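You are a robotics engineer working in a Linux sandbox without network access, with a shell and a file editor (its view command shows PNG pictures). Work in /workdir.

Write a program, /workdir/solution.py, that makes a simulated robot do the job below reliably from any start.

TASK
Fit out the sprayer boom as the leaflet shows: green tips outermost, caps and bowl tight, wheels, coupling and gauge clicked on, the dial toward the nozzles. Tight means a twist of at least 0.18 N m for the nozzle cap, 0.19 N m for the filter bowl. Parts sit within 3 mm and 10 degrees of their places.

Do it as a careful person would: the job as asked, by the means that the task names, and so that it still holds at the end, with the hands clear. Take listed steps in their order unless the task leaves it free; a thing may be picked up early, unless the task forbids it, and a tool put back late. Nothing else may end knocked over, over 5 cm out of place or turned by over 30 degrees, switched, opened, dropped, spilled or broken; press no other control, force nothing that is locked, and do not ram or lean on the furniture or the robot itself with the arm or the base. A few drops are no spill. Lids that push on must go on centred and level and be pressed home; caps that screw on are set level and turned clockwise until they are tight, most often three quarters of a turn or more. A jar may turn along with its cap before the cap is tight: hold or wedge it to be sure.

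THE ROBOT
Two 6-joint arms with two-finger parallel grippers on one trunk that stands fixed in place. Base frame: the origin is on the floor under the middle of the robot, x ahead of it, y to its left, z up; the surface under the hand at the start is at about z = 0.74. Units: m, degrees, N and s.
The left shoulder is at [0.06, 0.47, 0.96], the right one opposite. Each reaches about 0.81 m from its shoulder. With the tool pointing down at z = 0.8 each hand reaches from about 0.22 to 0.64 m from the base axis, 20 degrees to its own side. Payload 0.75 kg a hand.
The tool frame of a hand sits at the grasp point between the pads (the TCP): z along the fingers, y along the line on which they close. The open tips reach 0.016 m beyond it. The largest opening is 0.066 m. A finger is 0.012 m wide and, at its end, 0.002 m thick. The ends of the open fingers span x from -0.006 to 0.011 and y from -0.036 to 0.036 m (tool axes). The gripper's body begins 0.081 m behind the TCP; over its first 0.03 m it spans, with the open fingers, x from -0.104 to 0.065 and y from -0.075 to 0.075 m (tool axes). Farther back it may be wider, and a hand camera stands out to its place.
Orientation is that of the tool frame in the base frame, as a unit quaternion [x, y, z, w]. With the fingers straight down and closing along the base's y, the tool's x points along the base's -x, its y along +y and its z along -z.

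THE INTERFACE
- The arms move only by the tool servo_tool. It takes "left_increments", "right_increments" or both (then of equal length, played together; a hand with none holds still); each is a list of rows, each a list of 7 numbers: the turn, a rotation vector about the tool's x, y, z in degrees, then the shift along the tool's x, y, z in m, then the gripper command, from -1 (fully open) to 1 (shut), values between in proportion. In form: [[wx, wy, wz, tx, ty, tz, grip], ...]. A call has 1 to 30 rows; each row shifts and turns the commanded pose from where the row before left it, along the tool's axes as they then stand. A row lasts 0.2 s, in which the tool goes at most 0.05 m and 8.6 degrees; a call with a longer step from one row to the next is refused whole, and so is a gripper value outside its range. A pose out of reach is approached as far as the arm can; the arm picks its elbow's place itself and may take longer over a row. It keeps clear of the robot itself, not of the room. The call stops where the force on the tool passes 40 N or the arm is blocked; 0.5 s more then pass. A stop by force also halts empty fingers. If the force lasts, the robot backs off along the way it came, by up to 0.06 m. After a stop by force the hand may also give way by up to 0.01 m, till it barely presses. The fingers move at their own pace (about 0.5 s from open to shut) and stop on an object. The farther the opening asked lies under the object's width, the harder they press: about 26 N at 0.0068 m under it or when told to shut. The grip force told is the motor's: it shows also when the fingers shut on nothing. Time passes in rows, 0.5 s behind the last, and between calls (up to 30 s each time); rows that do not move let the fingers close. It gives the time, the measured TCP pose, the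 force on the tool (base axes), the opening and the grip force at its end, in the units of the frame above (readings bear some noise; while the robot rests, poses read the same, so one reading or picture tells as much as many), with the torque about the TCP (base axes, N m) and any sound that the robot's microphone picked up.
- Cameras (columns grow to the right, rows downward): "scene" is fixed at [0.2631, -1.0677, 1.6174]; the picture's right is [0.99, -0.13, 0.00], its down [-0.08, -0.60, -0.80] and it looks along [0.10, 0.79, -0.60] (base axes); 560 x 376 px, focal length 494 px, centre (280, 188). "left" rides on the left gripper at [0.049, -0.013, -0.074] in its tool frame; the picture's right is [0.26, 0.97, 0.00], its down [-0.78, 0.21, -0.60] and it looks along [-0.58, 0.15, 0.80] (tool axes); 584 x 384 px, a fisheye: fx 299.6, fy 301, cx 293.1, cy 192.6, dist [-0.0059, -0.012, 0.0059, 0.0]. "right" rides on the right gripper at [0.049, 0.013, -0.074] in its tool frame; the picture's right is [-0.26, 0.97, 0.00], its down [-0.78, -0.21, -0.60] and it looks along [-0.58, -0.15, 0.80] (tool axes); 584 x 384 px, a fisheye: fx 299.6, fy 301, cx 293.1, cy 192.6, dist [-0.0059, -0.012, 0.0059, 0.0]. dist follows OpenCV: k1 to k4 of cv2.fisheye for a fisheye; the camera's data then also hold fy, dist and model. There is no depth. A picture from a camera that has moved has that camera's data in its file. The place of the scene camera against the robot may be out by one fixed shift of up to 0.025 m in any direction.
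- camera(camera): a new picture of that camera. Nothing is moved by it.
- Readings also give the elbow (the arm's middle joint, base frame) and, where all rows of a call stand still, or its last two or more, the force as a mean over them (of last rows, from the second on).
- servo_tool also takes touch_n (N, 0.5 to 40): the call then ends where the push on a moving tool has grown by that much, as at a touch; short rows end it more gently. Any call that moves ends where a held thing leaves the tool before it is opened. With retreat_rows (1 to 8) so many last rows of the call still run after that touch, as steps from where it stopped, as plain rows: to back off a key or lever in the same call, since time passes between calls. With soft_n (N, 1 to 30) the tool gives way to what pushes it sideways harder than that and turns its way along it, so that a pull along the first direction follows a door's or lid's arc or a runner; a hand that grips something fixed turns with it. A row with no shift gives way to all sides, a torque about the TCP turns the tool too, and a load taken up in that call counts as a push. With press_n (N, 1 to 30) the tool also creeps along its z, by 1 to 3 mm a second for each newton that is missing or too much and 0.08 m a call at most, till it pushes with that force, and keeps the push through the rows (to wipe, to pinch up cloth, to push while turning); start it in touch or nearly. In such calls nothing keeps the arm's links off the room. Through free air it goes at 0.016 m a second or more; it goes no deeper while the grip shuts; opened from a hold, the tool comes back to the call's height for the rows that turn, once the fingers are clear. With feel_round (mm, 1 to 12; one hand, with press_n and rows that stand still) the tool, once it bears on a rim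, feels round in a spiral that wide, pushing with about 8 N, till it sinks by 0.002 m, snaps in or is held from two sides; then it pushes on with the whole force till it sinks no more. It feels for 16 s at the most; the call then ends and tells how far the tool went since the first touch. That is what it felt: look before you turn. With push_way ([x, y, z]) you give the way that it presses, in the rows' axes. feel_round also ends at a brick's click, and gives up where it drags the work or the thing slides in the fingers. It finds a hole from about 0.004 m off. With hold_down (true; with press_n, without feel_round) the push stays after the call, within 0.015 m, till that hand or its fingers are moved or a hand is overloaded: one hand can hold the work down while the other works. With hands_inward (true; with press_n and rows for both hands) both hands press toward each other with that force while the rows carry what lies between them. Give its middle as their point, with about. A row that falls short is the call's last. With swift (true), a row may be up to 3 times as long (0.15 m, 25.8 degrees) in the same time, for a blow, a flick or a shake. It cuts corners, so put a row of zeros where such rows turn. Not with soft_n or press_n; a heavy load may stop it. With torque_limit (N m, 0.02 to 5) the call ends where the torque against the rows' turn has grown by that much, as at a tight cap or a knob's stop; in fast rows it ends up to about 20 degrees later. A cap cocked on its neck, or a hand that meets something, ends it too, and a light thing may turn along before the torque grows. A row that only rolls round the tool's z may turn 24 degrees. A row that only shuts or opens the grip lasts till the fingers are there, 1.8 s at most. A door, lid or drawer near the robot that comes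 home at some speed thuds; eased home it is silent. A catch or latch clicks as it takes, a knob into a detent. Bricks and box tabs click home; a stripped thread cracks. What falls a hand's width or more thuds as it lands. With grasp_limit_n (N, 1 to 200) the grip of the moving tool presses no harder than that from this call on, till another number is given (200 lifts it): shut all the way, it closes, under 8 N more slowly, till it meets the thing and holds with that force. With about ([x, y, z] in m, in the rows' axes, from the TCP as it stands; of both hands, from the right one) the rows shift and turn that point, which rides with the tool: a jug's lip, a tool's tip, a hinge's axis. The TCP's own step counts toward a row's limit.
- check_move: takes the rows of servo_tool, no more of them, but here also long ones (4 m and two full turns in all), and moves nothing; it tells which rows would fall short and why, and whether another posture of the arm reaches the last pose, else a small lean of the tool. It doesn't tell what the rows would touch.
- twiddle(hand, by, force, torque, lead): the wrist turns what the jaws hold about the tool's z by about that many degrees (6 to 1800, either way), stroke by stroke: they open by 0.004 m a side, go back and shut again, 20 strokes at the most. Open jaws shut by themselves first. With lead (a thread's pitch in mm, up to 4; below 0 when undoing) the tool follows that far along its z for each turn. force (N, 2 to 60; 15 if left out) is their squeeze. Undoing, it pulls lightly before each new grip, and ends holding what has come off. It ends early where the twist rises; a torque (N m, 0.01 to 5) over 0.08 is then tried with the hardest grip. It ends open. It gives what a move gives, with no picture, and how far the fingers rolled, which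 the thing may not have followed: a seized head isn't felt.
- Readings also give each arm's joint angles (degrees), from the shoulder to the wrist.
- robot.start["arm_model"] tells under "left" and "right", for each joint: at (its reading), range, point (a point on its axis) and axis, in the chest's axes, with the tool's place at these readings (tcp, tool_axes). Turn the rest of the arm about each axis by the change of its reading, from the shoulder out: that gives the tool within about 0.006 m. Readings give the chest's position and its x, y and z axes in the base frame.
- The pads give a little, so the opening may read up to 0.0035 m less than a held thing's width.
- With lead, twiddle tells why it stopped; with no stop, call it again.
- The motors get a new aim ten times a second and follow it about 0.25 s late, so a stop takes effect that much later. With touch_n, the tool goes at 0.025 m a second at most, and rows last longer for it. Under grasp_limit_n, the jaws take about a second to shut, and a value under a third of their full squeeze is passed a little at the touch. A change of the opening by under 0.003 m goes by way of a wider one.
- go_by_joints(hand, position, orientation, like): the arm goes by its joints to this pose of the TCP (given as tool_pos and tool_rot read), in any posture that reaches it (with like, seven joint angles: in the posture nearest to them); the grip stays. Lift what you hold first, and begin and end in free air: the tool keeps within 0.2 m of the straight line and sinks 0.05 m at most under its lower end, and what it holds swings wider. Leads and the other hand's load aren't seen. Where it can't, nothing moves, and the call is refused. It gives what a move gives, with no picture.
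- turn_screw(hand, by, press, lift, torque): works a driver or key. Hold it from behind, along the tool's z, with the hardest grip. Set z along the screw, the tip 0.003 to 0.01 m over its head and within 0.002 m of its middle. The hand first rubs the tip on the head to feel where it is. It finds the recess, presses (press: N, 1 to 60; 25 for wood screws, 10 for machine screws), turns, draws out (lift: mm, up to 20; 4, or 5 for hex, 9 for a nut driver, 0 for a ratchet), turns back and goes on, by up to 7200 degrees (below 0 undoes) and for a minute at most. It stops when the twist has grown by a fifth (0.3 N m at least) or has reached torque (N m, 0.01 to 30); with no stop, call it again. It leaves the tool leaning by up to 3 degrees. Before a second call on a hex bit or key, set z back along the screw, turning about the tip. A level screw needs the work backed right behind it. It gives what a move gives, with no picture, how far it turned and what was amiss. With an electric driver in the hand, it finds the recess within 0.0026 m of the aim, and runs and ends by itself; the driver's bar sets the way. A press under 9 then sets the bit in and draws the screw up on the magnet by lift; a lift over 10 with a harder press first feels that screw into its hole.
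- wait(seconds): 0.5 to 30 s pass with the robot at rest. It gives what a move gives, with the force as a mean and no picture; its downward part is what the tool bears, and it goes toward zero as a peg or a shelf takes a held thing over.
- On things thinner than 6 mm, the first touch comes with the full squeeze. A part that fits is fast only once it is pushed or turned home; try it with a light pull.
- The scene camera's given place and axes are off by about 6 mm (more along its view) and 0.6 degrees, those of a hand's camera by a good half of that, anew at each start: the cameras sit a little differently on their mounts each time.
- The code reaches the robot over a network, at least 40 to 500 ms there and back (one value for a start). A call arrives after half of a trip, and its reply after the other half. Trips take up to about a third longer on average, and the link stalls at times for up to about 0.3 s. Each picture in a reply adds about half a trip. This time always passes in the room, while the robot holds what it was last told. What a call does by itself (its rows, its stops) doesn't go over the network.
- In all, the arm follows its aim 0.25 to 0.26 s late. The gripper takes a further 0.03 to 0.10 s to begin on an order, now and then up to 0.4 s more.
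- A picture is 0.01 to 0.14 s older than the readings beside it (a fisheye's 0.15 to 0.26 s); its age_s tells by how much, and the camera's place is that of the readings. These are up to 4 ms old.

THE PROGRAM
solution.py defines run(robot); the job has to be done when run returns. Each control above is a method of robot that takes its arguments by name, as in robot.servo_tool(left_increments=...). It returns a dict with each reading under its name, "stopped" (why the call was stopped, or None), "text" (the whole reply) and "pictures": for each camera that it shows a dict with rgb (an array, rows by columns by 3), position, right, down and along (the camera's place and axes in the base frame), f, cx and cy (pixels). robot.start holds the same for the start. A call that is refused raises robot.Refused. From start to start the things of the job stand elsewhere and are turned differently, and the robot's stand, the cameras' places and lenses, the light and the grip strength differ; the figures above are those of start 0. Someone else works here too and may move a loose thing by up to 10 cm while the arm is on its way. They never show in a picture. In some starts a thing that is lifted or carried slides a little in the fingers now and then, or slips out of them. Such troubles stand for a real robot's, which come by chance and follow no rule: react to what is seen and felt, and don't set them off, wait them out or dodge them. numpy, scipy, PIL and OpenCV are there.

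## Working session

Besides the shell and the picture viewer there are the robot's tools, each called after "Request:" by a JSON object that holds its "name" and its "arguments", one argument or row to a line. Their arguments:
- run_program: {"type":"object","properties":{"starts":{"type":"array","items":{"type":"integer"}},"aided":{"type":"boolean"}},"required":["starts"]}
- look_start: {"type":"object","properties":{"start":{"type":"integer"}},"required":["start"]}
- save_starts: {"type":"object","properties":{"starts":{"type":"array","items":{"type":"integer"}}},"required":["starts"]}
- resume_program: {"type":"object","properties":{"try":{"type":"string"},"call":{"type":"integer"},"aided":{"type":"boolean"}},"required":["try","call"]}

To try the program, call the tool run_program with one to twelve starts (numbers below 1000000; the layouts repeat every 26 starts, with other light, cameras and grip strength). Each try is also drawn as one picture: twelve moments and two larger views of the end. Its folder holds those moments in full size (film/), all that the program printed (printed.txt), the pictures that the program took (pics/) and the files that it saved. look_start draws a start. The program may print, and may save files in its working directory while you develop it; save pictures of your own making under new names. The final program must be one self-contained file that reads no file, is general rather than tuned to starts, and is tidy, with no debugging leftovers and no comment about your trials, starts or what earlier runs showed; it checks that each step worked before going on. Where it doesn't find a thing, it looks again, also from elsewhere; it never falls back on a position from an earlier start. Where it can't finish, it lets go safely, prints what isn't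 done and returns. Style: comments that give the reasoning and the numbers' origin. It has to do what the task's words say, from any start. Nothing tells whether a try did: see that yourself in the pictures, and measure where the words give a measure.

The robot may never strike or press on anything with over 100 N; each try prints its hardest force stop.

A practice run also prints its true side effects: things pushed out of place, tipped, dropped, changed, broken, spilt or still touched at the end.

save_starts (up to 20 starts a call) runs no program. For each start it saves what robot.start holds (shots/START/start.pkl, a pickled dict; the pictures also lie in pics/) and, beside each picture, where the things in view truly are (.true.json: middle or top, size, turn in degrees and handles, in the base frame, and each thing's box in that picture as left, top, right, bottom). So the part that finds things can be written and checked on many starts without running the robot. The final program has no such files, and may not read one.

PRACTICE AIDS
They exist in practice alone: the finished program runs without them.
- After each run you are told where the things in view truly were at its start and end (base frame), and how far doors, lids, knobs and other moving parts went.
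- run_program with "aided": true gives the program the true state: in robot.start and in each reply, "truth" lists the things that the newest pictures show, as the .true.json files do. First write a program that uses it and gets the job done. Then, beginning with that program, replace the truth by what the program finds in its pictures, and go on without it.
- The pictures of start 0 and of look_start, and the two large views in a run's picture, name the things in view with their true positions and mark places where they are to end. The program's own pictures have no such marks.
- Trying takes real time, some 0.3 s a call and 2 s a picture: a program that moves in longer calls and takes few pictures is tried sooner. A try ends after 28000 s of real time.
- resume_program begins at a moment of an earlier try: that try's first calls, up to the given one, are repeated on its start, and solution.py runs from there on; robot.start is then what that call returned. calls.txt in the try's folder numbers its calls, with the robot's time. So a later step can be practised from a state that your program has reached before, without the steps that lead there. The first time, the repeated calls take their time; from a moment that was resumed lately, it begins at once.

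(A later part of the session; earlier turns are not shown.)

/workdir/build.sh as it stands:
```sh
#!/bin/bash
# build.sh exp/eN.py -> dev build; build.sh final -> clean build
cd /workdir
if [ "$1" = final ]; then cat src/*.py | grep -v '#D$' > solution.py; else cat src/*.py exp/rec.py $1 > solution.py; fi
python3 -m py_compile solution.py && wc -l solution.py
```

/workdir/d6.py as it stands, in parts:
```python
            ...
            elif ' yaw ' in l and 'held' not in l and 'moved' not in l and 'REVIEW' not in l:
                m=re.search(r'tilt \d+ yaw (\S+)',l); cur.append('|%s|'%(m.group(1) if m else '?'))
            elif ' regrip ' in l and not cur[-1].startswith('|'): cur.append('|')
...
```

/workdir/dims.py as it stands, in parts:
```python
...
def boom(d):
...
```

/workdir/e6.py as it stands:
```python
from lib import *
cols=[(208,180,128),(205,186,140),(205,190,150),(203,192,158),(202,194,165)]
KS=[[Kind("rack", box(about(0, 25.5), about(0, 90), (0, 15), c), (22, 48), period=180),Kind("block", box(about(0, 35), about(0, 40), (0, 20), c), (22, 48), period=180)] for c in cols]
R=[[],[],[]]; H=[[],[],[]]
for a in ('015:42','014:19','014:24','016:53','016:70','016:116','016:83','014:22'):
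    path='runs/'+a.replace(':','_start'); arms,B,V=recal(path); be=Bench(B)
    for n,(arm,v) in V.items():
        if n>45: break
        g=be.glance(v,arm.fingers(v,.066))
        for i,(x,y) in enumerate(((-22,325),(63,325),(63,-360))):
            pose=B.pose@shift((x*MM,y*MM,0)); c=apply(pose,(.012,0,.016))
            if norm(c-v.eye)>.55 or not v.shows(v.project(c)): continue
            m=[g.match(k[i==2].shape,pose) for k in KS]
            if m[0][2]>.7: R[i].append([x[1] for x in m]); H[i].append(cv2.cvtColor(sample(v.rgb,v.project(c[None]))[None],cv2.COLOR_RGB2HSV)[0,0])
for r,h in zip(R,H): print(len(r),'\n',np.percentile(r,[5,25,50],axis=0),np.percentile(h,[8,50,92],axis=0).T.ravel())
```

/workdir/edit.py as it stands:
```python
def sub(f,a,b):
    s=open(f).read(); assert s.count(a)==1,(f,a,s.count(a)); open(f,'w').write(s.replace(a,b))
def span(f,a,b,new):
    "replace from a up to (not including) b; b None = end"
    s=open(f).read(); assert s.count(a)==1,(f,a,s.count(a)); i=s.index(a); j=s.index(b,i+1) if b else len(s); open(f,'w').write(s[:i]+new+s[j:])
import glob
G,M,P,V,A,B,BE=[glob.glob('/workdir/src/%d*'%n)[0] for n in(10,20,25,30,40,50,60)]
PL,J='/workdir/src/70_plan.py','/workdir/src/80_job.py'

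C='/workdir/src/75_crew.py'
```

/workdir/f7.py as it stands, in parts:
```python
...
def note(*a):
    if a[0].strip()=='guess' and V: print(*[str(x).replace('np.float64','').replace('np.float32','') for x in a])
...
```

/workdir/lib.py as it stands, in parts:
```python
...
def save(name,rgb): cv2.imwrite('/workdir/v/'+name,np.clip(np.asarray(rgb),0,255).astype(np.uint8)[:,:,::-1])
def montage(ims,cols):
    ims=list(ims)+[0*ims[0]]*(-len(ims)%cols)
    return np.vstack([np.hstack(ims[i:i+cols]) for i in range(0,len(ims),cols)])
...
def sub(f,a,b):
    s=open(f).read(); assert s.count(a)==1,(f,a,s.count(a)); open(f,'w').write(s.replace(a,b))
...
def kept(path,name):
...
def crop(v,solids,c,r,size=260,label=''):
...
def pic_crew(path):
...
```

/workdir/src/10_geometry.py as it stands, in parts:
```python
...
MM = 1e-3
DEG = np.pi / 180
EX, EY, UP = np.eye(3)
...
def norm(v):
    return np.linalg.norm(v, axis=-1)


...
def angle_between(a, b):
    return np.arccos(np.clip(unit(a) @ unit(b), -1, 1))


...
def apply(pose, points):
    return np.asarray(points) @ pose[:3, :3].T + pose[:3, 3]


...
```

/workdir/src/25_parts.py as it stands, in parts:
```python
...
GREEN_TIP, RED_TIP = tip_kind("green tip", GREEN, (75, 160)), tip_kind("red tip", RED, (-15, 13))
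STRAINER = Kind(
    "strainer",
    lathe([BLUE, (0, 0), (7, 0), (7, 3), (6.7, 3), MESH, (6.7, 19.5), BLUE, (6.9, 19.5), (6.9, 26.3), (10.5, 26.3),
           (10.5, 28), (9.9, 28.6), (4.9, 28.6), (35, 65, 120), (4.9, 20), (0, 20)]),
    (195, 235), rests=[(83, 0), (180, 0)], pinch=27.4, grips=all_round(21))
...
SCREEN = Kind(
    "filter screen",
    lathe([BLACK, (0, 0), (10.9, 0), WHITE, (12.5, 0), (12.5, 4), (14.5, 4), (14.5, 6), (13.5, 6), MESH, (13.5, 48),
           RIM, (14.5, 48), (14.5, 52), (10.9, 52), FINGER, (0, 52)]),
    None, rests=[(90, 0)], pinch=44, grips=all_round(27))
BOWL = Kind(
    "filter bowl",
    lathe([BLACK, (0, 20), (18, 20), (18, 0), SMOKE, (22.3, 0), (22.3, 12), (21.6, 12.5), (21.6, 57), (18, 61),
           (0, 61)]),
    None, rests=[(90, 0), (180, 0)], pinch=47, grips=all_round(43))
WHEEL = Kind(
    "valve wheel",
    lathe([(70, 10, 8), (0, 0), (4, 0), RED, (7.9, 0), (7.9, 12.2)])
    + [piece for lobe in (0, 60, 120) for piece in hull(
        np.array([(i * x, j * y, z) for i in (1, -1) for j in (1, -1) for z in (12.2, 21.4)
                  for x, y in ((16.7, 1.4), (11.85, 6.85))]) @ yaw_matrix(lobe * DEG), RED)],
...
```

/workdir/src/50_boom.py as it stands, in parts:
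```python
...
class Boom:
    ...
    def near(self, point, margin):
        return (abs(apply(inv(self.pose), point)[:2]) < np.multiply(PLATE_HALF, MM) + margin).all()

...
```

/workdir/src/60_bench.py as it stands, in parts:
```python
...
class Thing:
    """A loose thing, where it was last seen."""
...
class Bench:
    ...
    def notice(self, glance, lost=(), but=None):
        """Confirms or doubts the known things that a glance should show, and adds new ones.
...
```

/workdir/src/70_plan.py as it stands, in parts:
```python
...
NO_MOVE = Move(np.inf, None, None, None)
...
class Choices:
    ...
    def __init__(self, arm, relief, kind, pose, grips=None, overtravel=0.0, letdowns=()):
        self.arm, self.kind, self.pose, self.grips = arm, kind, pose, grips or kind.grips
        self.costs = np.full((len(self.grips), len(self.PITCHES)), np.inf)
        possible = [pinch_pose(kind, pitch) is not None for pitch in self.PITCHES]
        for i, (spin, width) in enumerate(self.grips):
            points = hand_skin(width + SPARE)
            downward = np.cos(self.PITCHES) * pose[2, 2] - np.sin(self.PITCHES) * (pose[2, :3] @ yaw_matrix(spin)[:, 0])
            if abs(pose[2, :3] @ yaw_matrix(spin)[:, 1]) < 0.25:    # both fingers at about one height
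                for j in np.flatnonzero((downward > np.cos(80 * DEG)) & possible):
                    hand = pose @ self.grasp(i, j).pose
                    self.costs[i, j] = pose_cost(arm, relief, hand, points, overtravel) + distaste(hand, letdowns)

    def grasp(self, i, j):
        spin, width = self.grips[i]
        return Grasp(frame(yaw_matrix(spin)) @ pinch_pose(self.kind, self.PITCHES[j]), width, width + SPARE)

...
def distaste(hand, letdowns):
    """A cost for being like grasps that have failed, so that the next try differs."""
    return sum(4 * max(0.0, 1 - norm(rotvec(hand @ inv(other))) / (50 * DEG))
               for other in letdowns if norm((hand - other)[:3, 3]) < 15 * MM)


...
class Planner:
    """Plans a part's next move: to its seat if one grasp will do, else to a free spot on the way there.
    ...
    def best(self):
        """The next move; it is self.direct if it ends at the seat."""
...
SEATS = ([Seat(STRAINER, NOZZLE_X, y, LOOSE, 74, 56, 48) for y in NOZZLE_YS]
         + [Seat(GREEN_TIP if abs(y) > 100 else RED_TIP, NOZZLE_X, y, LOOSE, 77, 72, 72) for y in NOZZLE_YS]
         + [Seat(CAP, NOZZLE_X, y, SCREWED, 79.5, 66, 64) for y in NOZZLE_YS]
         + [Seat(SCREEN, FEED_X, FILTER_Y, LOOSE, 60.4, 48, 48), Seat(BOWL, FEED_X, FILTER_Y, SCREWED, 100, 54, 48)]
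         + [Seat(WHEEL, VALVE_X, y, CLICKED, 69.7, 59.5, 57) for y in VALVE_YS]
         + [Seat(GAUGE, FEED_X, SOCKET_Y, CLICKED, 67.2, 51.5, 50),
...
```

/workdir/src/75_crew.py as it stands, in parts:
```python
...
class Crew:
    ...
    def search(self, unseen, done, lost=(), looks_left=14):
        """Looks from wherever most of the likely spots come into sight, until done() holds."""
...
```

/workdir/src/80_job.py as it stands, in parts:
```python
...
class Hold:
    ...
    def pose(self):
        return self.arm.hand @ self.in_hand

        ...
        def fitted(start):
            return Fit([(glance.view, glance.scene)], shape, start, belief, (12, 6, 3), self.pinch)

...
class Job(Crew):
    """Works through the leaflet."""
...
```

```bash
cd /workdir && grep "^\[831\]" runs/013_start30/note.txt | cut -c1-170; cat > exp/e8.py <<'E'
_survey=Job.survey
def survey(self):
    _survey(self); B=self.bench
    free=lambda k:[t for t in B.things if t.kind is k and not B.boom.near(t.centre,20*MM)][:1]
    swaps=[(RED_TIP,WHEEL),(SCREEN,BOWL)] if round(B.boom.pose[1,3]*1e5)%2 else [(WHEEL,RED_TIP),(BOWL,SCREEN)]
    for a,b in swaps:
        for t in free(a): t.kind=b; t.merit*=3; note('INJECT',a.name,'->',b.name,t.centre)
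Job.survey=survey
E
./build.sh exp/e8.py
```

```text
[831]     boom 0.63 660 [ 0.25 -0.34  1.7 ] [-0.3   0.29  0.07]
[831]       guess 0 0 [(1432, (0.15), (0.58)), (598, (0.21), (0.28))] [-11.25 -10.84   0.17] 3
[831]       guess 0 0 [(1366, (0.17), (0.56)), (-15, (0.09), (-0.01))] [-5.19 -9.34  0.14] 16
[831]       guess 95 14 [(930, (0.07), (0.47)), (804, (0.04), (0.39))] [-11.14  -0.72   0.07] 8
[831]       guess 93 13 [(966, (0.05), (0.47)), (713, (0.05), (0.33))] [-6.62 -9.46 -1.72] 5
[831]     moved [0. 0. 0.] [0. 0. 0.] tilt 0 TRUE [-2.5 -4.7  0.6] z[ 0. 76.] tilt 0 yaw 9
[831] TROUBLE the gauge is no longer where it was
[831] SEAT gauge at -32 mm along the boom 2 t 1827.1
[831]   pick gauge [ 0.31 -0.23  0.78] right direct 0.9 pitch 6 lean 6 open 30.0
2390 solution.py
```

Request:
{"name": "run_program", "arguments": {
  "starts": [17632,763840,692772,489169,53,70],
  "aided": true
}}

```text
start 17632: the program ran to its end; ended at 2041 s after 954 calls; force stops 0; side effects: none; picture: runs/024_start17632/film.png
truly, at the start (base frame, m): nozzle strainer middle [0.354, 0.093, 0.754], turned 105.0 degrees; green spray tip middle [0.388, 0.145, 0.751], turned -81.0 degrees; nozzle strainer middle [0.59, 0.162, 0.754], turned -17.0 degrees; red spray tip middle [0.469, -0.005, 0.761], turned 134.0 degrees; nozzle strainer middle [0.598, 0.208, 0.754], turned 113.0 degrees; red spray tip middle [0.549, 0.049, 0.761], turned -23.0 degrees; nozzle strainer middle [0.62, -0.03, 0.754], turned 106.0 degrees; green spray tip middle [0.63, 0.092, 0.751], turned 64.0 degrees; filter screen middle [0.294, -0.316, 0.766], turned 106.0 degrees; nozzle cap middle [0.282, 0.057, 0.749], turned 6.0 degrees; nozzle cap middle [0.423, 0.389, 0.749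], turned -153.0 degrees; nozzle cap middle [0.369, 0.311, 0.749], turned 150.0 degrees; nozzle cap middle [0.303, 0.126, 0.749], turned -69.0 degrees; filter bowl middle [0.315, -0.171, 0.77], turned -155.0 degrees; valve wheel middle [0.483, -0.346, 0.75], turned 129.0 degrees; valve wheel middle [0.378, -0.371, 0.75], turned 13.0 degrees
truly, at the end (base frame, m): red spray tip middle [0.435, -0.03, 0.823], turned -105.0 degrees; red spray tip middle [0.435, -0.13, 0.823], turned -80.0 degrees; green spray tip middle [0.435, -0.23, 0.823], turned 6.0 degrees; nozzle cap middle [0.435, -0.03, 0.813], turned -130.0 degrees; nozzle cap middle [0.435, 0.07, 0.813], turned -64.0 degrees; nozzle cap middle [0.435, -0.23, 0.813], turned -128.0 degrees; nozzle cap middle [0.435, -0.13, 0.813], turned -33.0 degrees; filter bowl middle [0.519, -0.038, 0.819], turned -84.0 degrees; valve wheel middle [0.478, 0.02, 0.809], turned -132.0 degrees; valve wheel middle [0.478, -0.18, 0.809], turned 1.0 degrees; pressure gauge middle [0.519, -0.112, 0.829], turned -90.0 degrees; hose coupling middle [0.519, 0.085, 0.815], turned 37.0 degrees; gauge block middle [0.535, -0.44, 0.75], turned -90.0 degrees; tip block middle [0.45, 0.245, 0.747], turned -90.0 degrees
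Setback: the gauge is not where it was thought to be.
Setback: the gauge is not where it was thought to be.
The boom is fitted out.

start 763840: the program ran to its end; ended at 2208 s after 1064 calls; force stops 0; side effects: none; picture: runs/024_start763840/film.png
truly, at the start (base frame, m): nozzle strainer middle [0.401, 0.369, 0.754], turned 145.0 degrees; green spray tip middle [0.584, 0.018, 0.748], turned -91.0 degrees; nozzle strainer middle [0.637, 0.019, 0.754], turned 3.0 degrees; red spray tip middle [0.601, 0.185, 0.751], turned 110.0 degrees; nozzle strainer middle [0.352, 0.06, 0.754], turned -157.0 degrees; nozzle strainer middle [0.601, 0.111, 0.754], turned -169.0 degrees; green spray tip middle [0.393, 0.304, 0.751], turned -58.0 degrees; filter screen middle [0.629, -0.243, 0.766], turned -154.0 degrees; nozzle cap middle [0.373, 0.17, 0.749], turned -167.0 degrees; nozzle cap middle [0.639, 0.39, 0.749], turned 178.0 degrees; nozzle cap middle [0.333, -0.028, 0.749], turned -172.0 degrees; nozzle cap middle [0.319, -0.128, 0.749], turned -112.0 degrees; filter bowl middle [0.58, -0.357, 0.77], turned -78.0 degrees; valve wheel middle [0.356, -0.227, 0.75], turned -39.0 degrees; valve wheel middle [0.323, -0.388, 0.75], turned 143.0 degrees; pressure gauge middle [0.628, -0.092, 0.778], turned 160.0 degrees
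truly, at the end (base frame, m): green spray tip middle [0.435, -0.23, 0.823], turned 147.0 degrees; red spray tip middle [0.435, -0.13, 0.823], turned 108.0 degrees; red spray tip middle [0.435, -0.03, 0.823], turned -160.0 degrees; nozzle cap middle [0.435, 0.07, 0.813], turned -98.0 degrees; nozzle cap middle [0.435, -0.23, 0.813], turned 103.0 degrees; nozzle cap middle [0.435, -0.03, 0.813], turned -114.0 degrees; nozzle cap middle [0.435, -0.13, 0.813], turned 6.0 degrees; filter bowl middle [0.519, -0.038, 0.819], turned -28.0 degrees; valve wheel middle [0.478, 0.02, 0.809], turned 11.0 degrees; valve wheel middle [0.478, -0.18, 0.809], turned 24.0 degrees; pressure gauge middle [0.519, -0.112, 0.829], turned -90.0 degrees; hose coupling middle [0.519, 0.085, 0.815], turned 0.0 degrees; gauge block middle [0.535, -0.44, 0.75], turned -90.0 degrees; tip block middle [0.45, 0.245, 0.747], turned -90.0 degrees
Setback: the red tip is not where it was thought to be.
Setback: the green tip has slid too far in the fingers.
Setback: the green tip has slid too far in the fingers.
Setback: the green tip has slid too far in the fingers.
Setback: the filter screen is not where it was thought to be.
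The boom is fitted out.

start 692772: the program ran to its end; ended at 1827 s after 871 calls; force stops 0; side effects: none; picture: runs/024_start692772/film.png
truly, at the start (base frame, m): nozzle strainer middle [0.314, 0.146, 0.754], turned -139.0 degrees; green spray tip middle [0.402, 0.035, 0.761], turned -51.0 degrees; nozzle strainer middle [0.414, 0.536, 0.754], turned -22.0 degrees; red spray tip middle [0.281, 0.421, 0.751], turned 166.0 degrees; nozzle strainer middle [0.729, 0.316, 0.754], turned -96.0 degrees; red spray tip middle [0.369, 0.47, 0.751], turned 87.0 degrees; nozzle strainer middle [0.657, 0.142, 0.754], turned -173.0 degrees; green spray tip middle [0.366, 0.276, 0.751], turned 64.0 degrees; filter screen middle [0.314, -0.033, 0.766], turned -17.0 degrees; nozzle cap middle [0.38, 0.337, 0.749], turned -142.0 degrees; nozzle cap middle [0.312, 0.059, 0.749], turned 60.0 degrees; nozzle cap middle [0.478, 0.488, 0.749], turned 28.0 degrees; nozzle cap middle [0.308, 0.292, 0.749], turned -8.0 degrees; filter bowl middle [0.354, -0.265, 0.77], turned 26.0 degrees; valve wheel middle [0.657, -0.068, 0.75], turned 2.0 degrees; valve wheel middle [0.479, -0.218, 0.75], turned -119.0 degrees
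truly, at the end (base frame, m): green spray tip middle [0.435, -0.129, 0.823], turned -77.0 degrees; red spray tip middle [0.435, -0.029, 0.823], turned -10.0 degrees; red spray tip middle [0.435, 0.071, 0.823], turned -60.0 degrees; green spray tip middle [0.434, 0.171, 0.823], turned 78.0 degrees; nozzle cap middle [0.435, 0.17, 0.813], turned -40.0 degrees; nozzle cap middle [0.435, 0.07, 0.813], turned 127.0 degrees; nozzle cap middle [0.435, -0.03, 0.813], turned 61.0 degrees; nozzle cap middle [0.435, -0.13, 0.813], turned 78.0 degrees; filter bowl middle [0.519, 0.062, 0.819], turned -15.0 degrees; valve wheel middle [0.478, -0.08, 0.809], turned -73.0 degrees; valve wheel middle [0.478, 0.12, 0.809], turned -48.0 degrees; pressure gauge middle [0.519, -0.012, 0.829], turned -90.0 degrees; hose coupling middle [0.519, 0.186, 0.815], turned 37.0 degrees; tip block middle [0.45, 0.345, 0.747], turned -90.0 degrees; strainer block middle [0.535, 0.345, 0.748], turned -90.0 degrees; gauge block middle [0.535, -0.34, 0.75], turned -90.0 degrees
Setback: the red tip is not where it was thought to be.
Setback: the filter screen is not where it was thought to be.
The boom is fitted out.

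start 489169: the program ran to its end; ended at 2289 s after 977 calls; force stops 0; side effects: none; picture: runs/024_start489169/film.png
truly, at the start (base frame, m): nozzle strainer middle [0.342, 0.354, 0.754], turned -33.0 degrees; green spray tip middle [0.282, 0.046, 0.751], turned 2.0 degrees; nozzle strainer middle [0.519, 0.465, 0.754], turned -172.0 degrees; red spray tip middle [0.317, 0.418, 0.751], turned -75.0 degrees; nozzle strainer middle [0.61, 0.186, 0.754], turned 44.0 degrees; red spray tip middle [0.632, 0.389, 0.751], turned 151.0 degrees; nozzle strainer middle [0.621, 0.018, 0.754], turned -168.0 degrees; green spray tip middle [0.498, 0.326, 0.748], turned 63.0 degrees; filter screen middle [0.375, -0.412, 0.766], turned -46.0 degrees; nozzle cap middle [0.331, 0.213, 0.749], turned -156.0 degrees; nozzle cap middle [0.357, 0.134, 0.749], turned 136.0 degrees; nozzle cap middle [0.607, 0.322, 0.749], turned -155.0 degrees; nozzle cap middle [0.327, 0.283, 0.749], turned -92.0 degrees; filter bowl middle [0.397, -0.267, 0.77], turned 176.0 degrees; valve wheel middle [0.311, -0.155, 0.75], turned -51.0 degrees; valve wheel middle [0.46, -0.28, 0.75], turned -60.0 degrees
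truly, at the end (base frame, m): green spray tip middle [0.435, 0.169, 0.823], turned -8.0 degrees; red spray tip middle [0.435, -0.031, 0.823], turned 147.0 degrees; green spray tip middle [0.435, -0.13, 0.823], turned 147.0 degrees; nozzle cap middle [0.435, -0.03, 0.813], turned 79.0 degrees; nozzle cap middle [0.435, -0.13, 0.813], turned -77.0 degrees; nozzle cap middle [0.435, 0.07, 0.813], turned -110.0 degrees; nozzle cap middle [0.435, 0.17, 0.813], turned -41.0 degrees; filter bowl middle [0.519, 0.062, 0.819], turned 148.0 degrees; valve wheel middle [0.478, 0.12, 0.809], turned 49.0 degrees; valve wheel middle [0.478, -0.08, 0.809], turned -144.0 degrees; pressure gauge middle [0.519, -0.012, 0.829], turned -91.0 degrees; hose coupling middle [0.519, 0.185, 0.815], turned -42.0 degrees; tip block middle [0.45, 0.345, 0.747], turned -90.0 degrees; strainer block middle [0.535, 0.345, 0.748], turned -90.0 degrees; gauge block middle [0.535, -0.34, 0.75], turned -90.0 degrees
Setback: the red tip is not where it was thought to be.
Setback: the green tip has slid too far in the fingers.
Setback: the green tip has slid too far in the fingers.
Setback: the cap is not where it was thought to be.
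Setback: the filter screen is not where it was thought to be.
The boom is fitted out.

start 53: the program ran to its end; ended at 2117 s after 1017 calls; force stops 0; side effects: none; picture: runs/024_start53/film.png
truly, at the start (base frame, m): nozzle strainer middle [0.332, 0.249, 0.754], turned -83.0 degrees; green spray tip middle [0.499, -0.071, 0.761], turned -109.0 degrees; nozzle strainer middle [0.618, 0.125, 0.754], turned 45.0 degrees; red spray tip middle [0.416, 0.136, 0.748], turned -121.0 degrees; nozzle strainer middle [0.489, 0.41, 0.754], turned -81.0 degrees; red spray tip middle [0.606, -0.025, 0.751], turned -60.0 degrees; nozzle strainer middle [0.336, -0.034, 0.754], turned 23.0 degrees; green spray tip middle [0.624, 0.046, 0.751], turned -176.0 degrees; filter screen middle [0.615, -0.236, 0.766], turned 88.0 degrees; nozzle cap middle [0.342, 0.296, 0.749], turned -172.0 degrees; nozzle cap middle [0.375, 0.151, 0.749], turned -84.0 degrees; nozzle cap middle [0.679, 0.144, 0.749], turned 91.0 degrees; nozzle cap middle [0.294, 0.145, 0.749], turned 133.0 degrees; filter bowl middle [0.366, -0.359, 0.77], turned 80.0 degrees; valve wheel middle [0.316, -0.11, 0.75], turned 111.0 degrees; valve wheel middle [0.622, -0.185, 0.75], turned 66.0 degrees
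truly, at the end (base frame, m): red spray tip middle [0.435, -0.03, 0.823], turned -169.0 degrees; red spray tip middle [0.435, -0.13, 0.823], turned -144.0 degrees; green spray tip middle [0.435, -0.23, 0.823], turned -174.0 degrees; nozzle cap middle [0.435, -0.23, 0.813], turned 89.0 degrees; nozzle cap middle [0.435, -0.03, 0.813], turned 138.0 degrees; nozzle cap middle [0.435, -0.13, 0.813], turned -41.0 degrees; filter bowl middle [0.519, -0.038, 0.819], turned 40.0 degrees; valve wheel middle [0.478, 0.02, 0.809], turned 133.0 degrees; valve wheel middle [0.478, -0.18, 0.809], turned 37.0 degrees; pressure gauge middle [0.519, -0.112, 0.829], turned -90.0 degrees; hose coupling middle [0.519, 0.085, 0.815], turned 72.0 degrees; gauge block middle [0.535, -0.44, 0.75], turned -90.0 degrees
Setback: the strainer is not where it was thought to be.
Setback: the coupling is not where it was thought to be.
The boom is fitted out.

start 70: the program ran to its end; ended at 1980 s after 919 calls; force stops 0; side effects: none; picture: runs/024_start70/film.png
truly, at the start (base frame, m): nozzle strainer middle [0.638, 0.204, 0.754], turned 4.0 degrees; green spray tip middle [0.277, -0.023, 0.751], turned -162.0 degrees; nozzle strainer middle [0.408, 0.314, 0.754], turned -49.0 degrees; red spray tip middle [0.486, 0.122, 0.748], turned 107.0 degrees; nozzle strainer middle [0.705, 0.246, 0.754], turned -157.0 degrees; red spray tip middle [0.622, 0.136, 0.751], turned 70.0 degrees; nozzle strainer middle [0.64, -0.029, 0.754], turned 75.0 degrees; filter screen middle [0.584, -0.348, 0.766], turned 58.0 degrees; nozzle cap middle [0.285, 0.229, 0.749], turned 116.0 degrees; nozzle cap middle [0.307, 0.331, 0.749], turned 115.0 degrees; nozzle cap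 middle [0.31, -0.208, 0.749], turned -102.0 degrees; nozzle cap middle [0.488, 0.356, 0.749], turned 3.0 degrees; filter bowl middle [0.439, -0.56, 0.77], turned 149.0 degrees; valve wheel middle [0.346, -0.051, 0.75], turned -122.0 degrees; valve wheel middle [0.336, -0.332, 0.75], turned -36.0 degrees; pressure gauge middle [0.708, -0.31, 0.778], turned -121.0 degrees
truly, at the end (base frame, m): green spray tip middle [0.434, 0.02, 0.823], turned -52.0 degrees; red spray tip middle [0.435, -0.18, 0.823], turned 71.0 degrees; red spray tip middle [0.435, -0.08, 0.823], turned 27.0 degrees; green spray tip middle [0.436, -0.28, 0.823], turned 1.0 degrees; nozzle cap middle [0.435, -0.28, 0.813], turned -77.0 degrees; nozzle cap middle [0.435, -0.18, 0.813], turned -76.0 degrees; nozzle cap middle [0.435, -0.08, 0.813], turned -38.0 degrees; nozzle cap middle [0.435, 0.02, 0.813], turned 67.0 degrees; filter bowl middle [0.519, -0.088, 0.819], turned -124.0 degrees; valve wheel middle [0.478, -0.03, 0.809], turned -142.0 degrees; valve wheel middle [0.478, -0.23, 0.809], turned 36.0 degrees; pressure gauge middle [0.519, -0.162, 0.829], turned -90.0 degrees; hose coupling middle [0.519, 0.035, 0.815], turned -93.0 degrees; gauge block middle [0.535, -0.49, 0.75], turned -90.0 degrees
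Setback: the green tip is not where it was thought to be.
The boom is fitted out.
```

```bash
cd /workdir; cp -r src bak/src_024; for s in 17632 763840 692772 489169 53 70; do echo == $s; grep "INJECT\|TROUBLE\|heard: thud\|stopped" runs/024_start$s/note.txt | cut -c1-130; done
```

```text
== 17632
[51] INJECT filter screen -> filter bowl [ 0.3  -0.32  0.77]
[604] TROUBLE the gauge is not where it was thought to be
[876] TROUBLE the gauge is not where it was thought to be
== 763840
[34] INJECT valve wheel -> red tip [ 0.36 -0.23  0.75]
[34] INJECT filter bowl -> filter screen [ 0.58 -0.36  0.77]
[216] TROUBLE the red tip is not where it was thought to be
[329] TROUBLE the green tip has slid too far in the fingers
[347] TROUBLE the green tip has slid too far in the fingers
[367] TROUBLE the green tip has slid too far in the fingers
[690] TROUBLE the filter screen is not where it was thought to be
== 692772
[43] INJECT valve wheel -> red tip [ 0.47 -0.22  0.75]
[43] INJECT filter bowl -> filter screen [ 0.35 -0.26  0.77]
[177] TROUBLE the red tip is not where it was thought to be
[525] TROUBLE the filter screen is not where it was thought to be
== 489169
[68] INJECT valve wheel -> red tip [ 0.31 -0.16  0.75]
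[68] INJECT filter bowl -> filter screen [ 0.39 -0.27  0.77]
[210] TROUBLE the red tip is not where it was thought to be
[294] TROUBLE the green tip has slid too far in the fingers
[315] TROUBLE the green tip has slid too far in the fingers
[567] TROUBLE the cap is not where it was thought to be
[632] TROUBLE the filter screen is not where it was thought to be
== 53
[36] INJECT red tip -> valve wheel [ 0.6  -0.03  0.75]
[36] INJECT filter screen -> filter bowl [ 0.61 -0.24  0.77]
[63] TROUBLE the strainer is not where it was thought to be
[981] TROUBLE the coupling is not where it was thought to be
== 70
[44] INJECT red tip -> valve wheel [0.48 0.12 0.75]
[44] INJECT filter screen -> filter bowl [ 0.58 -0.35  0.77]
[297] TROUBLE the green tip is not where it was thought to be
```

```bash
cd /workdir && cat rng.sh; ./rng.sh 024 763840 270 430 "pick|moved|held|TROUBLE|slid" | cut -c1-215; echo; ./rng.sh 024 489169 265 370 "pick|moved|held|TROUBLE|slid" | cut -c1-215; grep -c "slid too far" runs/01[5-8]*/note.txt | grep -v ":0"
```

```text
#!/bin/bash
# rng.sh run start from to [regex]  -> notes between call numbers
awk -v a=$3 -v b=$4 -F'[][]' '$2>=a && $2<=b' runs/$1_start$2/note.txt | sed -E 's/\[ */[/g; s/ *\]/]/g; s/; the commanded.*//; s/([0-9]{2}\.[0-9]|[1-9]\.[0-9])[0-9]/\1/g' | tr -s ' ' | grep -E "${5:-.}" | cut -c1-${W:-170}
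[277] pick green tip [0.59 0.01 0.75] left rescue 9.0 pitch 43 lean 43 open 16.8
[283] moved [-7.9 -3.3 10.2] [-36.7 100.8 2.4] tilt 107 TRUE [-3.5 5.1 1.3] z[-8. 25.] tilt 107 yaw -91
[283] pick green tip [0.59 0.01 0.75] left rescue 17.2 pitch 119 lean 33 open 24.4
[287] moved [0.19 1.0 0.62] [0.39 -0.42 0.67] tilt 107 TRUE [-3.7 3.9 0.6] z[-8. 25.] tilt 107 yaw -91
[299] pick green tip [0.35 0.1 0.75] left relay 107 9.6 pitch 104 lean 6 open 19.8
[303] moved [0.39 0.91 -1.2] [0.43 1.1 -3.4] tilt 107 TRUE [-2.6 2.1 0.8] z[-8. 25.] tilt 107 yaw 165
[309] slid? 0.67 0.67 1.0
[309] held 0.67 w 10.7 pinch [0.78 0.15 -2.8] dfoot [-0.18 1. -0.78] drot [-0.11 1.2 -0.43] TRUE [-2.9 2.7 1.2] z[15. 47.] tilt 108 yaw 157
[312] slid? 0.71 0.7 1.0
[312] held 0.71 w 10.7 pinch [0.73 0.19 -2.7] dfoot [-0.03 0. 0.16] drot [-0.03 -0.21 -0.09] TRUE [-3.2 1.8 0.4] z[9. 41.] tilt 106 yaw -70
[318] pick green tip [0.32 0.02 0.75] left relay 36 6.8 pitch 83 lean 24 open 19.8
[323] moved [-0.44 -3.2 -1.6] [0.89 -0.93 -0.09] tilt 106 TRUE [-1.1 3. 0.9] z[-8. 25.] tilt 107 yaw -69
[329] slid? 0.24 0.36 1.3
[329] held 0.23 w 10.7 pinch [-0.05 -0.53 0.41] dfoot [-1.0 -0.71 0.06] drot [0.09 -9.1 0.69] TRUE [-0.5 2.6 1.9] z[16. 49.] tilt 107 yaw -68
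[329] TROUBLE the green tip has slid too far in the fingers
[331] slid? 0.31 0.38 1.1
[331] held 0.31 w 10.7 pinch [-1.1 0.03 1.9] dfoot [-0.75 0.89 -1.6] drot [0.09 -9.4 -0.94] TRUE [-2.7 3.8 2.] z[17. 48.] tilt 98 yaw 5
[337] pick green tip [0.31 0.07 0.75] left relay 36 6.3 pitch 83 lean 23 open 19.8
[341] moved [1.8 2.6 -1.8] [-0.24 0.4 1.5] tilt 106 TRUE [-3.3 3.2 1.3] z[-8. 25.] tilt 107 yaw -7
[347] slid? 0.25 0.29 1.2
[347] held 0.24 w 10.7 pinch [-0.52 0.18 1.1] dfoot [-0.17 0.35 -1.6] drot [-0.08 -14.2 -1.2] TRUE [-3.5 4.7 2.5] z[16. 49.] tilt 107 yaw -6
[347] TROUBLE the green tip has slid too far in the fingers
[349] slid? 0.36 0.43 1.1
[349] held 0.36 w 10.7 pinch [-1.2 0.43 2.6] dfoot [-0.29 0.37 -0.65] drot [0.01 -6.3 -0.37] TRUE [-5. 4.6 3.4] z[17. 45.] tilt 92 yaw 33
[356] pick green tip [0.31 0.07 0.75] left relay 36 10.1 pitch 83 lean 23 open 19.8
[360] moved [-2.0 1.5 -1.3] [-0.35 -0.58 -0.91] tilt 106 TRUE [-2.9 3.1 0.8] z[-8. 25.] tilt 107 yaw 12
[367] slid? 0.28 0.38 1.0
[367] held 0.28 w 10.7 pinch [1.1 -0.47 -0.14] dfoot [0.5 -0.86 -2.6] drot [0.03 -13.1 0.2] TRUE [-3. 3.4 1.1] z[17. 50.] tilt 107 yaw 14
[367] TROUBLE the green tip has slid too far in the fingers
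[369] slid? 0.35 0.45 1.1
[369] held 0.35 w 10.7 pinch [0.23 0.34 1.7] dfoot [-0.41 1.1 -0.97] drot [0.1 -8.5 -0.91] TRUE [-4.9 3. 2.1] z[15. 44.] tilt 94 yaw 51
[376] pick green tip [0.31 0.07 0.75] left relay 36 10.0 pitch 76 lean 30 open 19.8
[380] moved [-5. 2.1 -1.2] [-0.38 -1.0 -1.] tilt 108 TRUE [-2.9 2.5 0.9] z[-8. 25.] tilt 107 yaw 31
[380] pick green tip [0.3 0.07 0.75] left relay 107 10.0 pitch 104 lean 4 open 19.8
[385] moved [-0.87 2.2 0.07] [-0.29 -0.13 0.5] tilt 108 TRUE [-2. 0.3 0.9] z[-8. 25.] tilt 107 yaw 31
[391] slid? 0.73 0.73 1.0
[391] held 0.73 w 10.7 pinch [2.0 0.16 -3.9] dfoot [0.99 -1.2 -0.55] drot [-0.87 -0.23 -3.3] TRUE [-1.5 0.9 1.2] z[16. 49.] tilt 107 yaw 36
[395] slid? 0.69 0.67 1.0
[395] held 0.69 w 10.7 pinch [2.1 0.14 -4.0] dfoot [0.13 0.07 -0.1] drot [0.07 -0.25 0.29] TRUE [-2.5 1.9 1.1] z[8. 41.] tilt 106 yaw -66
[402] pick green tip [0.32 0.02 0.75] left relay 37 7.0 pitch 83 lean 24 open 19.8
[406] moved [0.23 -2.2 -1.1] [0.46 0.04 1.1] tilt 107 TRUE [-2.6 1.9 0.6] z[-8. 25.] tilt 107 yaw -67
[415] slid? 0.6 0.61 1.0
[415] held 0.6 w 10.7 pinch [1.5 0.23 -1.2] dfoot [3.1 -0.06 1.2] drot [-0.15 1.7 1.1] TRUE [-1. 1.3 2.4] z[15. 47.] tilt 107 yaw -70
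[418] slid? 0.63 0.63 1.0
[418] held 0.63 w 10.7 pinch [1.4 0.3 -0.34] dfoot [-0.1 0.07 0.88] drot [0. 0.02 -0.03] TRUE [-0.5 4. 0.6] z[11. 45.] tilt 36 yaw -172
[424] pick green tip [0.32 0.1 0.75] right direct 0.8 pitch 12 lean 25 open 19.8
[430] moved [4.6 1.5 -0.2] [-0.47 -0.29 -0.4] tilt 37 TRUE [-3.4 1.2 0.] z[-6. 28.] tilt 37 yaw -173

[268] slid? 0.7 0.7 1.0
[268] held 0.7 w 10.8 pinch [1.7 0.11 -3.7] dfoot [0.43 0.54 -0.78] drot [-0.69 0.4 -1.8] TRUE [4.8 -1.3 1.3] z[15. 47.] tilt 107 yaw 98
[271] slid? 0.67 0.68 1.0
[271] held 0.67 w 10.8 pinch [1.8 0.01 -3.8] dfoot [0.08 0.04 -0.15] drot [0.14 0.15 0.37] TRUE [4. 1.7 1.] z[4. 37.] tilt 108 yaw -74
[278] pick green tip [0.3 0.06 0.75] right relay 36 6.8 pitch 83 lean 24 open 19.8
[285] moved [2.0 0.37 -2.2] [-0.24 0.51 -0.62] tilt 106 TRUE [2.4 -1. 1.6] z[-8. 25.] tilt 107 yaw -70
[294] slid? 0.24 0.32 1.3
[294] held 0.35 w 10.6 pinch [-0.77 -0.72 2.8] dfoot [-1.2 -0.17 -3.5] drot [0.03 -23.4 0.17] TRUE [-0.2 -1.6 2.8] z[17. 49.] tilt 108 yaw -72
[294] TROUBLE the green tip has slid too far in the fingers
[296] slid? 0.37 0.53 1.1
[296] held 0.37 w 10.6 pinch [-0.64 -0.64 2.8] dfoot [0.16 0.05 -0.15] drot [-0.03 -0.34 0.1] TRUE [2.3 -1.3 4.1] z[15. 44.] tilt 84 yaw -15
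[302] pick green tip [0.3 0.05 0.75] right relay 36 6.8 pitch 83 lean 23 open 19.8
[306] moved [-1.9 -2.4 -2.2] [-0.24 -0.19 0.92] tilt 106 TRUE [2.2 -1. 2.6] z[-8. 25.] tilt 107 yaw -51
[315] slid? 0.27 0.35 1.2
[315] held 0.41 w 10.8 pinch [-0.33 -0.8 2.3] dfoot [-0.98 -2.2 -3.8] drot [-0.23 -23.9 -0.79] TRUE [1.7 -3.1 2.5] z[13. 46.] tilt 107 yaw -49
[315] TROUBLE the green tip has slid too far in the fingers
[317] slid? 0.37 0.53 1.1
[317] held 0.37 w 10.8 pinch [-0.31 -0.39 2.5] dfoot [0.04 0.01 0.14] drot [-0.34 -0.19 1.1] TRUE [2.1 -1.7 4.1] z[13. 43.] tilt 83 yaw 5
[325] pick green tip [0.3 0.05 0.75] right relay 37 6.5 pitch 76 lean 30 open 19.8
[329] moved [-1.7 -2.1 -1.0] [1.2 -0.84 2.5] tilt 108 TRUE [3.6 -0.4 0.7] z[-8. 25.] tilt 107 yaw -26
[329] pick green tip [0.3 0.05 0.75] right relay 37 8.8 pitch 90 lean 18 open 19.8
[333] moved [0.16 -0.08 -0.37] [-1.1 0.1 -0.19] tilt 106 TRUE [3.5 -0.2 0.9] z[-8. 25.] tilt 107 yaw -26
[342] slid? 0.65 0.66 1.0
[342] held 0.65 w 10.6 pinch [1.7 -0.33 -1.9] dfoot [2.8 0.06 0.42] drot [-0.01 1.2 1.9] TRUE [2.9 -0.1 1.9] z[15. 48.] tilt 106 yaw -22
[346] slid? 0.52 0.53 1.0
[346] held 0.52 w 10.3 pinch [1.7 -0.15 -1.3] dfoot [0.03 -0.37 0.48] drot [-0.04 0.35 -1.6] TRUE [2.4 -4.5 3.3] z[11. 45.] tilt 35 yaw -102
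[353] pick green tip [0.32 -0.07 0.75] right direct 0.6 pitch 24 lean 18 open 19.8
[357] moved [-2.4 -3.3 -1.5] [1.5 -0.1 0.89] tilt 36 TRUE [2.8 1.1 1.3] z[-6. 28.] tilt 37 yaw -104
[364] slid? 0.45 0.45 1.0
[364] held 0.45 w 10.6 pinch [-0.08 -0.33 -4.2] dfoot [-0.34 -0.39 -0.01] drot [1.0 -3.3 -0.45] TRUE [2.3 0.1 2.] z[18. 51.] tilt 33 yaw -105
[367] slid? 0.43 0.41 1.0
[367] held 0.43 w 10.6 pinch [0.32 -0.21 -4.9] dfoot [-0.04 0.41 -0.5] drot [-0.96 -1.7 0.35] TRUE [2.1 0.5 0.9] z[88. 111.] tilt 1 yaw 147
runs/016_start70/note.txt:1
runs/016_start83/note.txt:1
runs/017_start132/note.txt:1
runs/017_start134/note.txt:1
```

```bash
cd /workdir && export OMP_NUM_THREADS=1 && cat > f13.py <<'E'
from lib import *
for p in sorted(glob.glob('runs/0*/note.txt')):
    if int(p[5:8])<int(sys.argv[1]): continue
    pick=mv=None
    for l in open(p):
        if '  pick ' in l: pick=l
        elif ' moved ' in l: mv=l
        elif ' held ' in l and 'dfoot' in l and pick:
            m=re.search(r'tip .* (left|right) (relay (?:\d|\d\d)|direct) [\d.]+ pitch (\d+) lean (\d+)',pick)
            if m and 69<int(m.group(3))<100:
                print(p[5:-9].replace('_start','/'),l[:l.index(']')+1],*m.groups(),re.sub(r'\s+',' ',re.search(r'moved (\[[^]]*\])',mv).group(1)+re.search(r' tilt \d+',mv).group(0)+re.search(r' held [\d.]+',l).group(0)+re.search(r' dfoot.*?drot \[[^]]*\]',l).group(0)))
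            pick=None
E
python3 f13.py 16 | sed -E 's/([0-9]\.[0-9])[0-9]/\1/g'
cat > f14.py <<'E'
from lib import *
ims=[]
for path,ns in (('runs/024_start763840',(323,329,341,347,406,415)),('runs/024_start489169',(285,294,306,315,333,342))):
    for m,v,pose in kept(path,'green tip'):
        if m in ns: ims.append(crop(v,[(GREEN_TIP.shape,pose)],apply(pose,GREEN_TIP.shape.centre),.036,260,str(m)))
save('a.png',montage(ims,6))
E
python3 f14.py
```

```text
016/105 [245] left relay 38 97 12 [0.1 0.2 0. ] tilt 107 held 0.7 dfoot [-1.3 0.2 -0.7] drot [-0.0 1.3 -0.1]
016/109 [290] left relay 39 83 24 [-3.3 -0.1 -1.3] tilt 107 held 0.5 dfoot [ 0.8 -1.7 -0.0] drot [-0.0 1.0 -1.1]
016/122 [313] right relay 39 83 24 [-0.3 2.2 -2.5] tilt 106 held 0.3 dfoot [-0.6 0.4 -2.4] drot [-0.4 -4.4 0.7]
016/53 [259] left relay 39 90 17 [-2.5 0.4 -1.1] tilt 107 held 0.7 dfoot [-1.3 0.0 -1.5] drot [-0.0 0.5 -1.1 ]
016/57 [294] left relay 39 90 16 [ 3.1 0.0 -0.7] tilt 108 held 0.6 dfoot [ 6.5 -1.0 0.4 ] drot [-0.0 -0.1 0.8 ]
016/64 [364] left relay 38 97 10 [-0.2 -6.0 -1.2] tilt 108 held 0.6 dfoot [ 2.5 -0.4 -0.2] drot [0.0 1.6 0.2]
016/70 [272] right relay 39 83 24 [-2.1 1.2 -2.5] tilt 106 held 0.2 dfoot [-0.4 0.2 -3.2] drot [ 8.3 -10.2 -1.2]
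016/70 [290] right relay 39 83 23 [ 3.0 -1.3 -2.7] tilt 105 held 0.3 dfoot [ 0.2 -0.3 -1.8] drot [-0.2 -2.8 0.6]
016/79 [262] left relay 38 97 12 [-6.7 -1.7 -2.5] tilt 107 held 0.7 dfoot [ 0.0 0.0 -1.8 ] drot [0.2 2.7 0.6]
016/79 [326] left relay 39 90 14 [-2.4 -0.5 -0.1] tilt 107 held 0.6 dfoot [-1.7 -0.7 -0.2] drot [ 0.0 -0.4 -0.1]
016/83 [286] left relay 39 83 24 [ 5.4 -5.1 -2.2] tilt 107 held 0.3 dfoot [ 0.2 1.3 -3.3] drot [ 0.0 -22.0 -0.2]
016/83 [311] left relay 39 97 11 [-0.1 -0. -0.0] tilt 108 held 0.6 dfoot [-1.2 -0.5 -0.0] drot [0.0 0.1 0.2]
016/96 [263] right relay 39 83 24 [ 3.9 -0.5 -2.9] tilt 106 held 0.2 dfoot [-0.3 -1.5 -2.1] drot [-3.6 -5.2 2.6]
017/131 [269] left relay 39 90 18 [-2.1 2.9 -1.9] tilt 107 held 0.6 dfoot [2.2 1.3 0.1] drot [-0.0 0.6 -0.2]
017/135 [295] left relay 39 83 24 [ 4.8 -2.9 -2.4] tilt 105 held 0.3 dfoot [-3.6 -1.0 -0.4] drot [ 0.1 -0.6 2.3]
017/135 [321] left relay 39 83 22 [-0.2 -0.8 -0.9] tilt 106 held 0.6 dfoot [-2.0 -0.0 -0.8] drot [ 0.0 2.3 -0.0]
018/142 [385] left relay 38 97 22 [-0.2 0.6 -0.4] tilt 107 held 0.7 dfoot [-1.3 0.5 -0.8] drot [0.0 1.2 0.4]
018/145 [231] left relay 39 83 22 [ 0.4 -0.6 -1.6] tilt 108 held 0.6 dfoot [-0.5 -1.0 0.1 ] drot [ 0.1 0.2 -1.6]
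018/148 [240] right relay 39 83 24 [ 2.0 1.7 -3.2] tilt 106 held 0.3 dfoot [-0.3 0.5 -2.0] drot [ 0.0 -4.5 0.1]
024/489169 [294] right relay 36 83 24 [ 2.0 0.3 -2.2] tilt 106 held 0.3 dfoot [-1.2 -0.1 -3.5] drot [ 0.0 -23.4 0.1]
024/489169 [315] right relay 36 83 23 [-1.9 -2.4 -2.2 ] tilt 106 held 0.4 dfoot [-0.9 -2.2 -3.8] drot [ -0.2 -23.9 -0.7]
024/489169 [342] right relay 37 90 18 [ 0.1 -0.0 -0.3] tilt 106 held 0.6 dfoot [2.8 0.0 0.4] drot [-0.0 1.2 1.9]
024/53 [281] left relay 37 83 24 [ 0.1 0.2 -0.1] tilt 107 held 0.6 dfoot [-1.9 -0.8 -0.9] drot [ 0.1 1.1 -1.1]
024/70 [260] right relay 36 83 24 [-2.4 3.9 -2.3] tilt 106 held 0.3 dfoot [-1.4 -0.2 -1.1] drot [ 0.0 -2.1 0.1]
024/763840 [329] left relay 36 83 24 [-0.4 -3.2 -1.6] tilt 106 held 0.2 dfoot [-1.0 -0.7 0.0] drot [ 0.0 -9.1 0.6]
024/763840 [347] left relay 36 83 23 [ 1.8 2.6 -1.8] tilt 106 held 0.2 dfoot [-0.1 0.3 -1.6] drot [ -0.0 -14.2 -1.2]
024/763840 [367] left relay 36 83 23 [-2.0 1.5 -1.3] tilt 106 held 0.2 dfoot [ 0.5 -0.8 -2.6] drot [ 0.0 -13.1 0.2 ]
024/763840 [415] left relay 37 83 24 [ 0.2 -2.2 -1.1] tilt 107 held 0.6 dfoot [ 3.1 -0.0 1.2] drot [-0.1 1.7 1.1]
```

View /workdir/v/a.png

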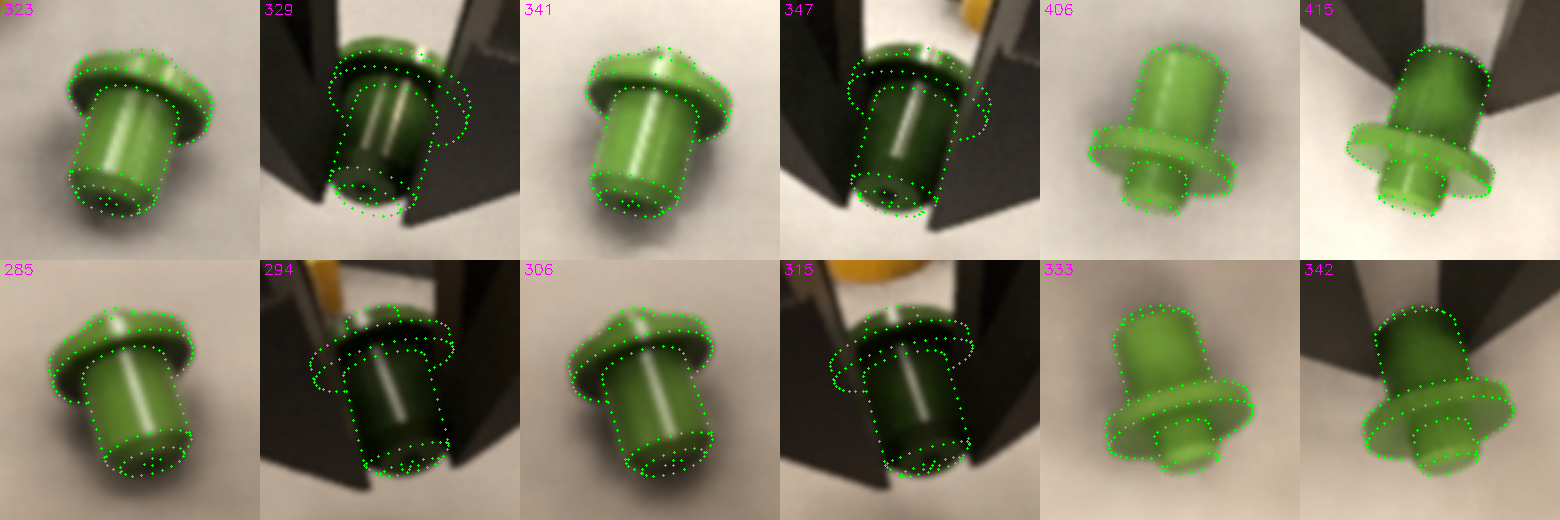

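```bash
cd /workdir && export OMP_NUM_THREADS=1 && python3 - <<'E'
from edit import *
sub(PL,'''distaste(hand, letdowns)

    def grasp(''','''distaste(hand, letdowns)
        # A part is pinched near its top, so a camera beyond that end sees only what the fingers shade.
        self.costs[:, self.PITCHES < -50 * DEG] += 1.2

    def grasp(''')
E
cat > f15.py <<'E'
from lib import *
for path,name,ns in (('runs/024_start763840','green tip',(303,323,341)),('runs/024_start489169','green tip',(262,261,260,263,285,306)),('runs/024_start70','red tip',range(200,260)),('runs/024_start53','red tip',range(200,280))):
    rb,crew,gl,nxt=pic_crew(path); B=crew.bench
    for g in gl: B.notice(g)
    B.things=[t for t in B.things if t.kind not in (STRAINER,GREEN_TIP,RED_TIP) and t.sure]
    for s in SEATS[:4]: B.fitted[s]=Thing(s.kind,s.pose(B.boom.pose))
    Planner.rescue=lambda s:NO_MOVE; K={m:pose for m,v,pose in kept(path,name) if m in ns and abs(pose[2,2])<.9 and pose[2,3]<.757}; last=None
    for m,pose in K.items():
        if last is not None and norm((pose-last)[:3,3])<.008: continue
        last=pose; out=[]
        for _ in range(5):
            t=Thing(GREEN_TIP,pose); pl=Planner(crew.arms,B,t,SEATS[7 if 'green' in name else 6]); mv=pl.best()
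            if mv.cost==np.inf: out.append('inf'); break
            out.append('%s %.1f %s%d->%d'%(mv.arm.side,mv.cost,'NOSE' if mv.grasp.pose[2,0]>.7 else '',angle_between(mv.grasp.pose[:3,2],-UP)/DEG,angle_between(mv.end[:3,2],UP)/DEG)); pose=mv.end
            if mv is pl.direct: break
        print(path[5:],m,' | '.join(out),flush=True)
E
time timeout 570 python3 f15.py
```

```text
024_start763840 303 left 9.6 104->107 | right 6.7 83->37 | right 0.7 24->0
024_start763840 323 left 5.8 83->37 | right 0.8 11->0
024_start763840 341 left 6.6 83->37 | right 0.8 11->0
024_start489169 260 left 9.7 104->107 | right 6.6 89->37 | right 0.7 24->0
024_start489169 285 right 8.6 NOSE76->37 | right 0.6 24->0
024_start489169 306 left 7.6 89->37 | right 0.9 17->0
024_start70 229 left 9.3 111->107 | right 6.8 83->37 | right 0.7 24->0
024_start70 252 right 7.0 89->36 | right 0.7 24->0
024_start53 237 left 25.3 89->37 | right 0.7 17->0
024_start53 268 left 6.8 83->37 | right 0.6 24->0
real	4m24.235s
user	4m23.708s
sys	0m2.454s
```

```bash
cd /workdir; cp -r src bak/src_025; ./build.sh exp/e6.py
```

```text
2384 solution.py
```

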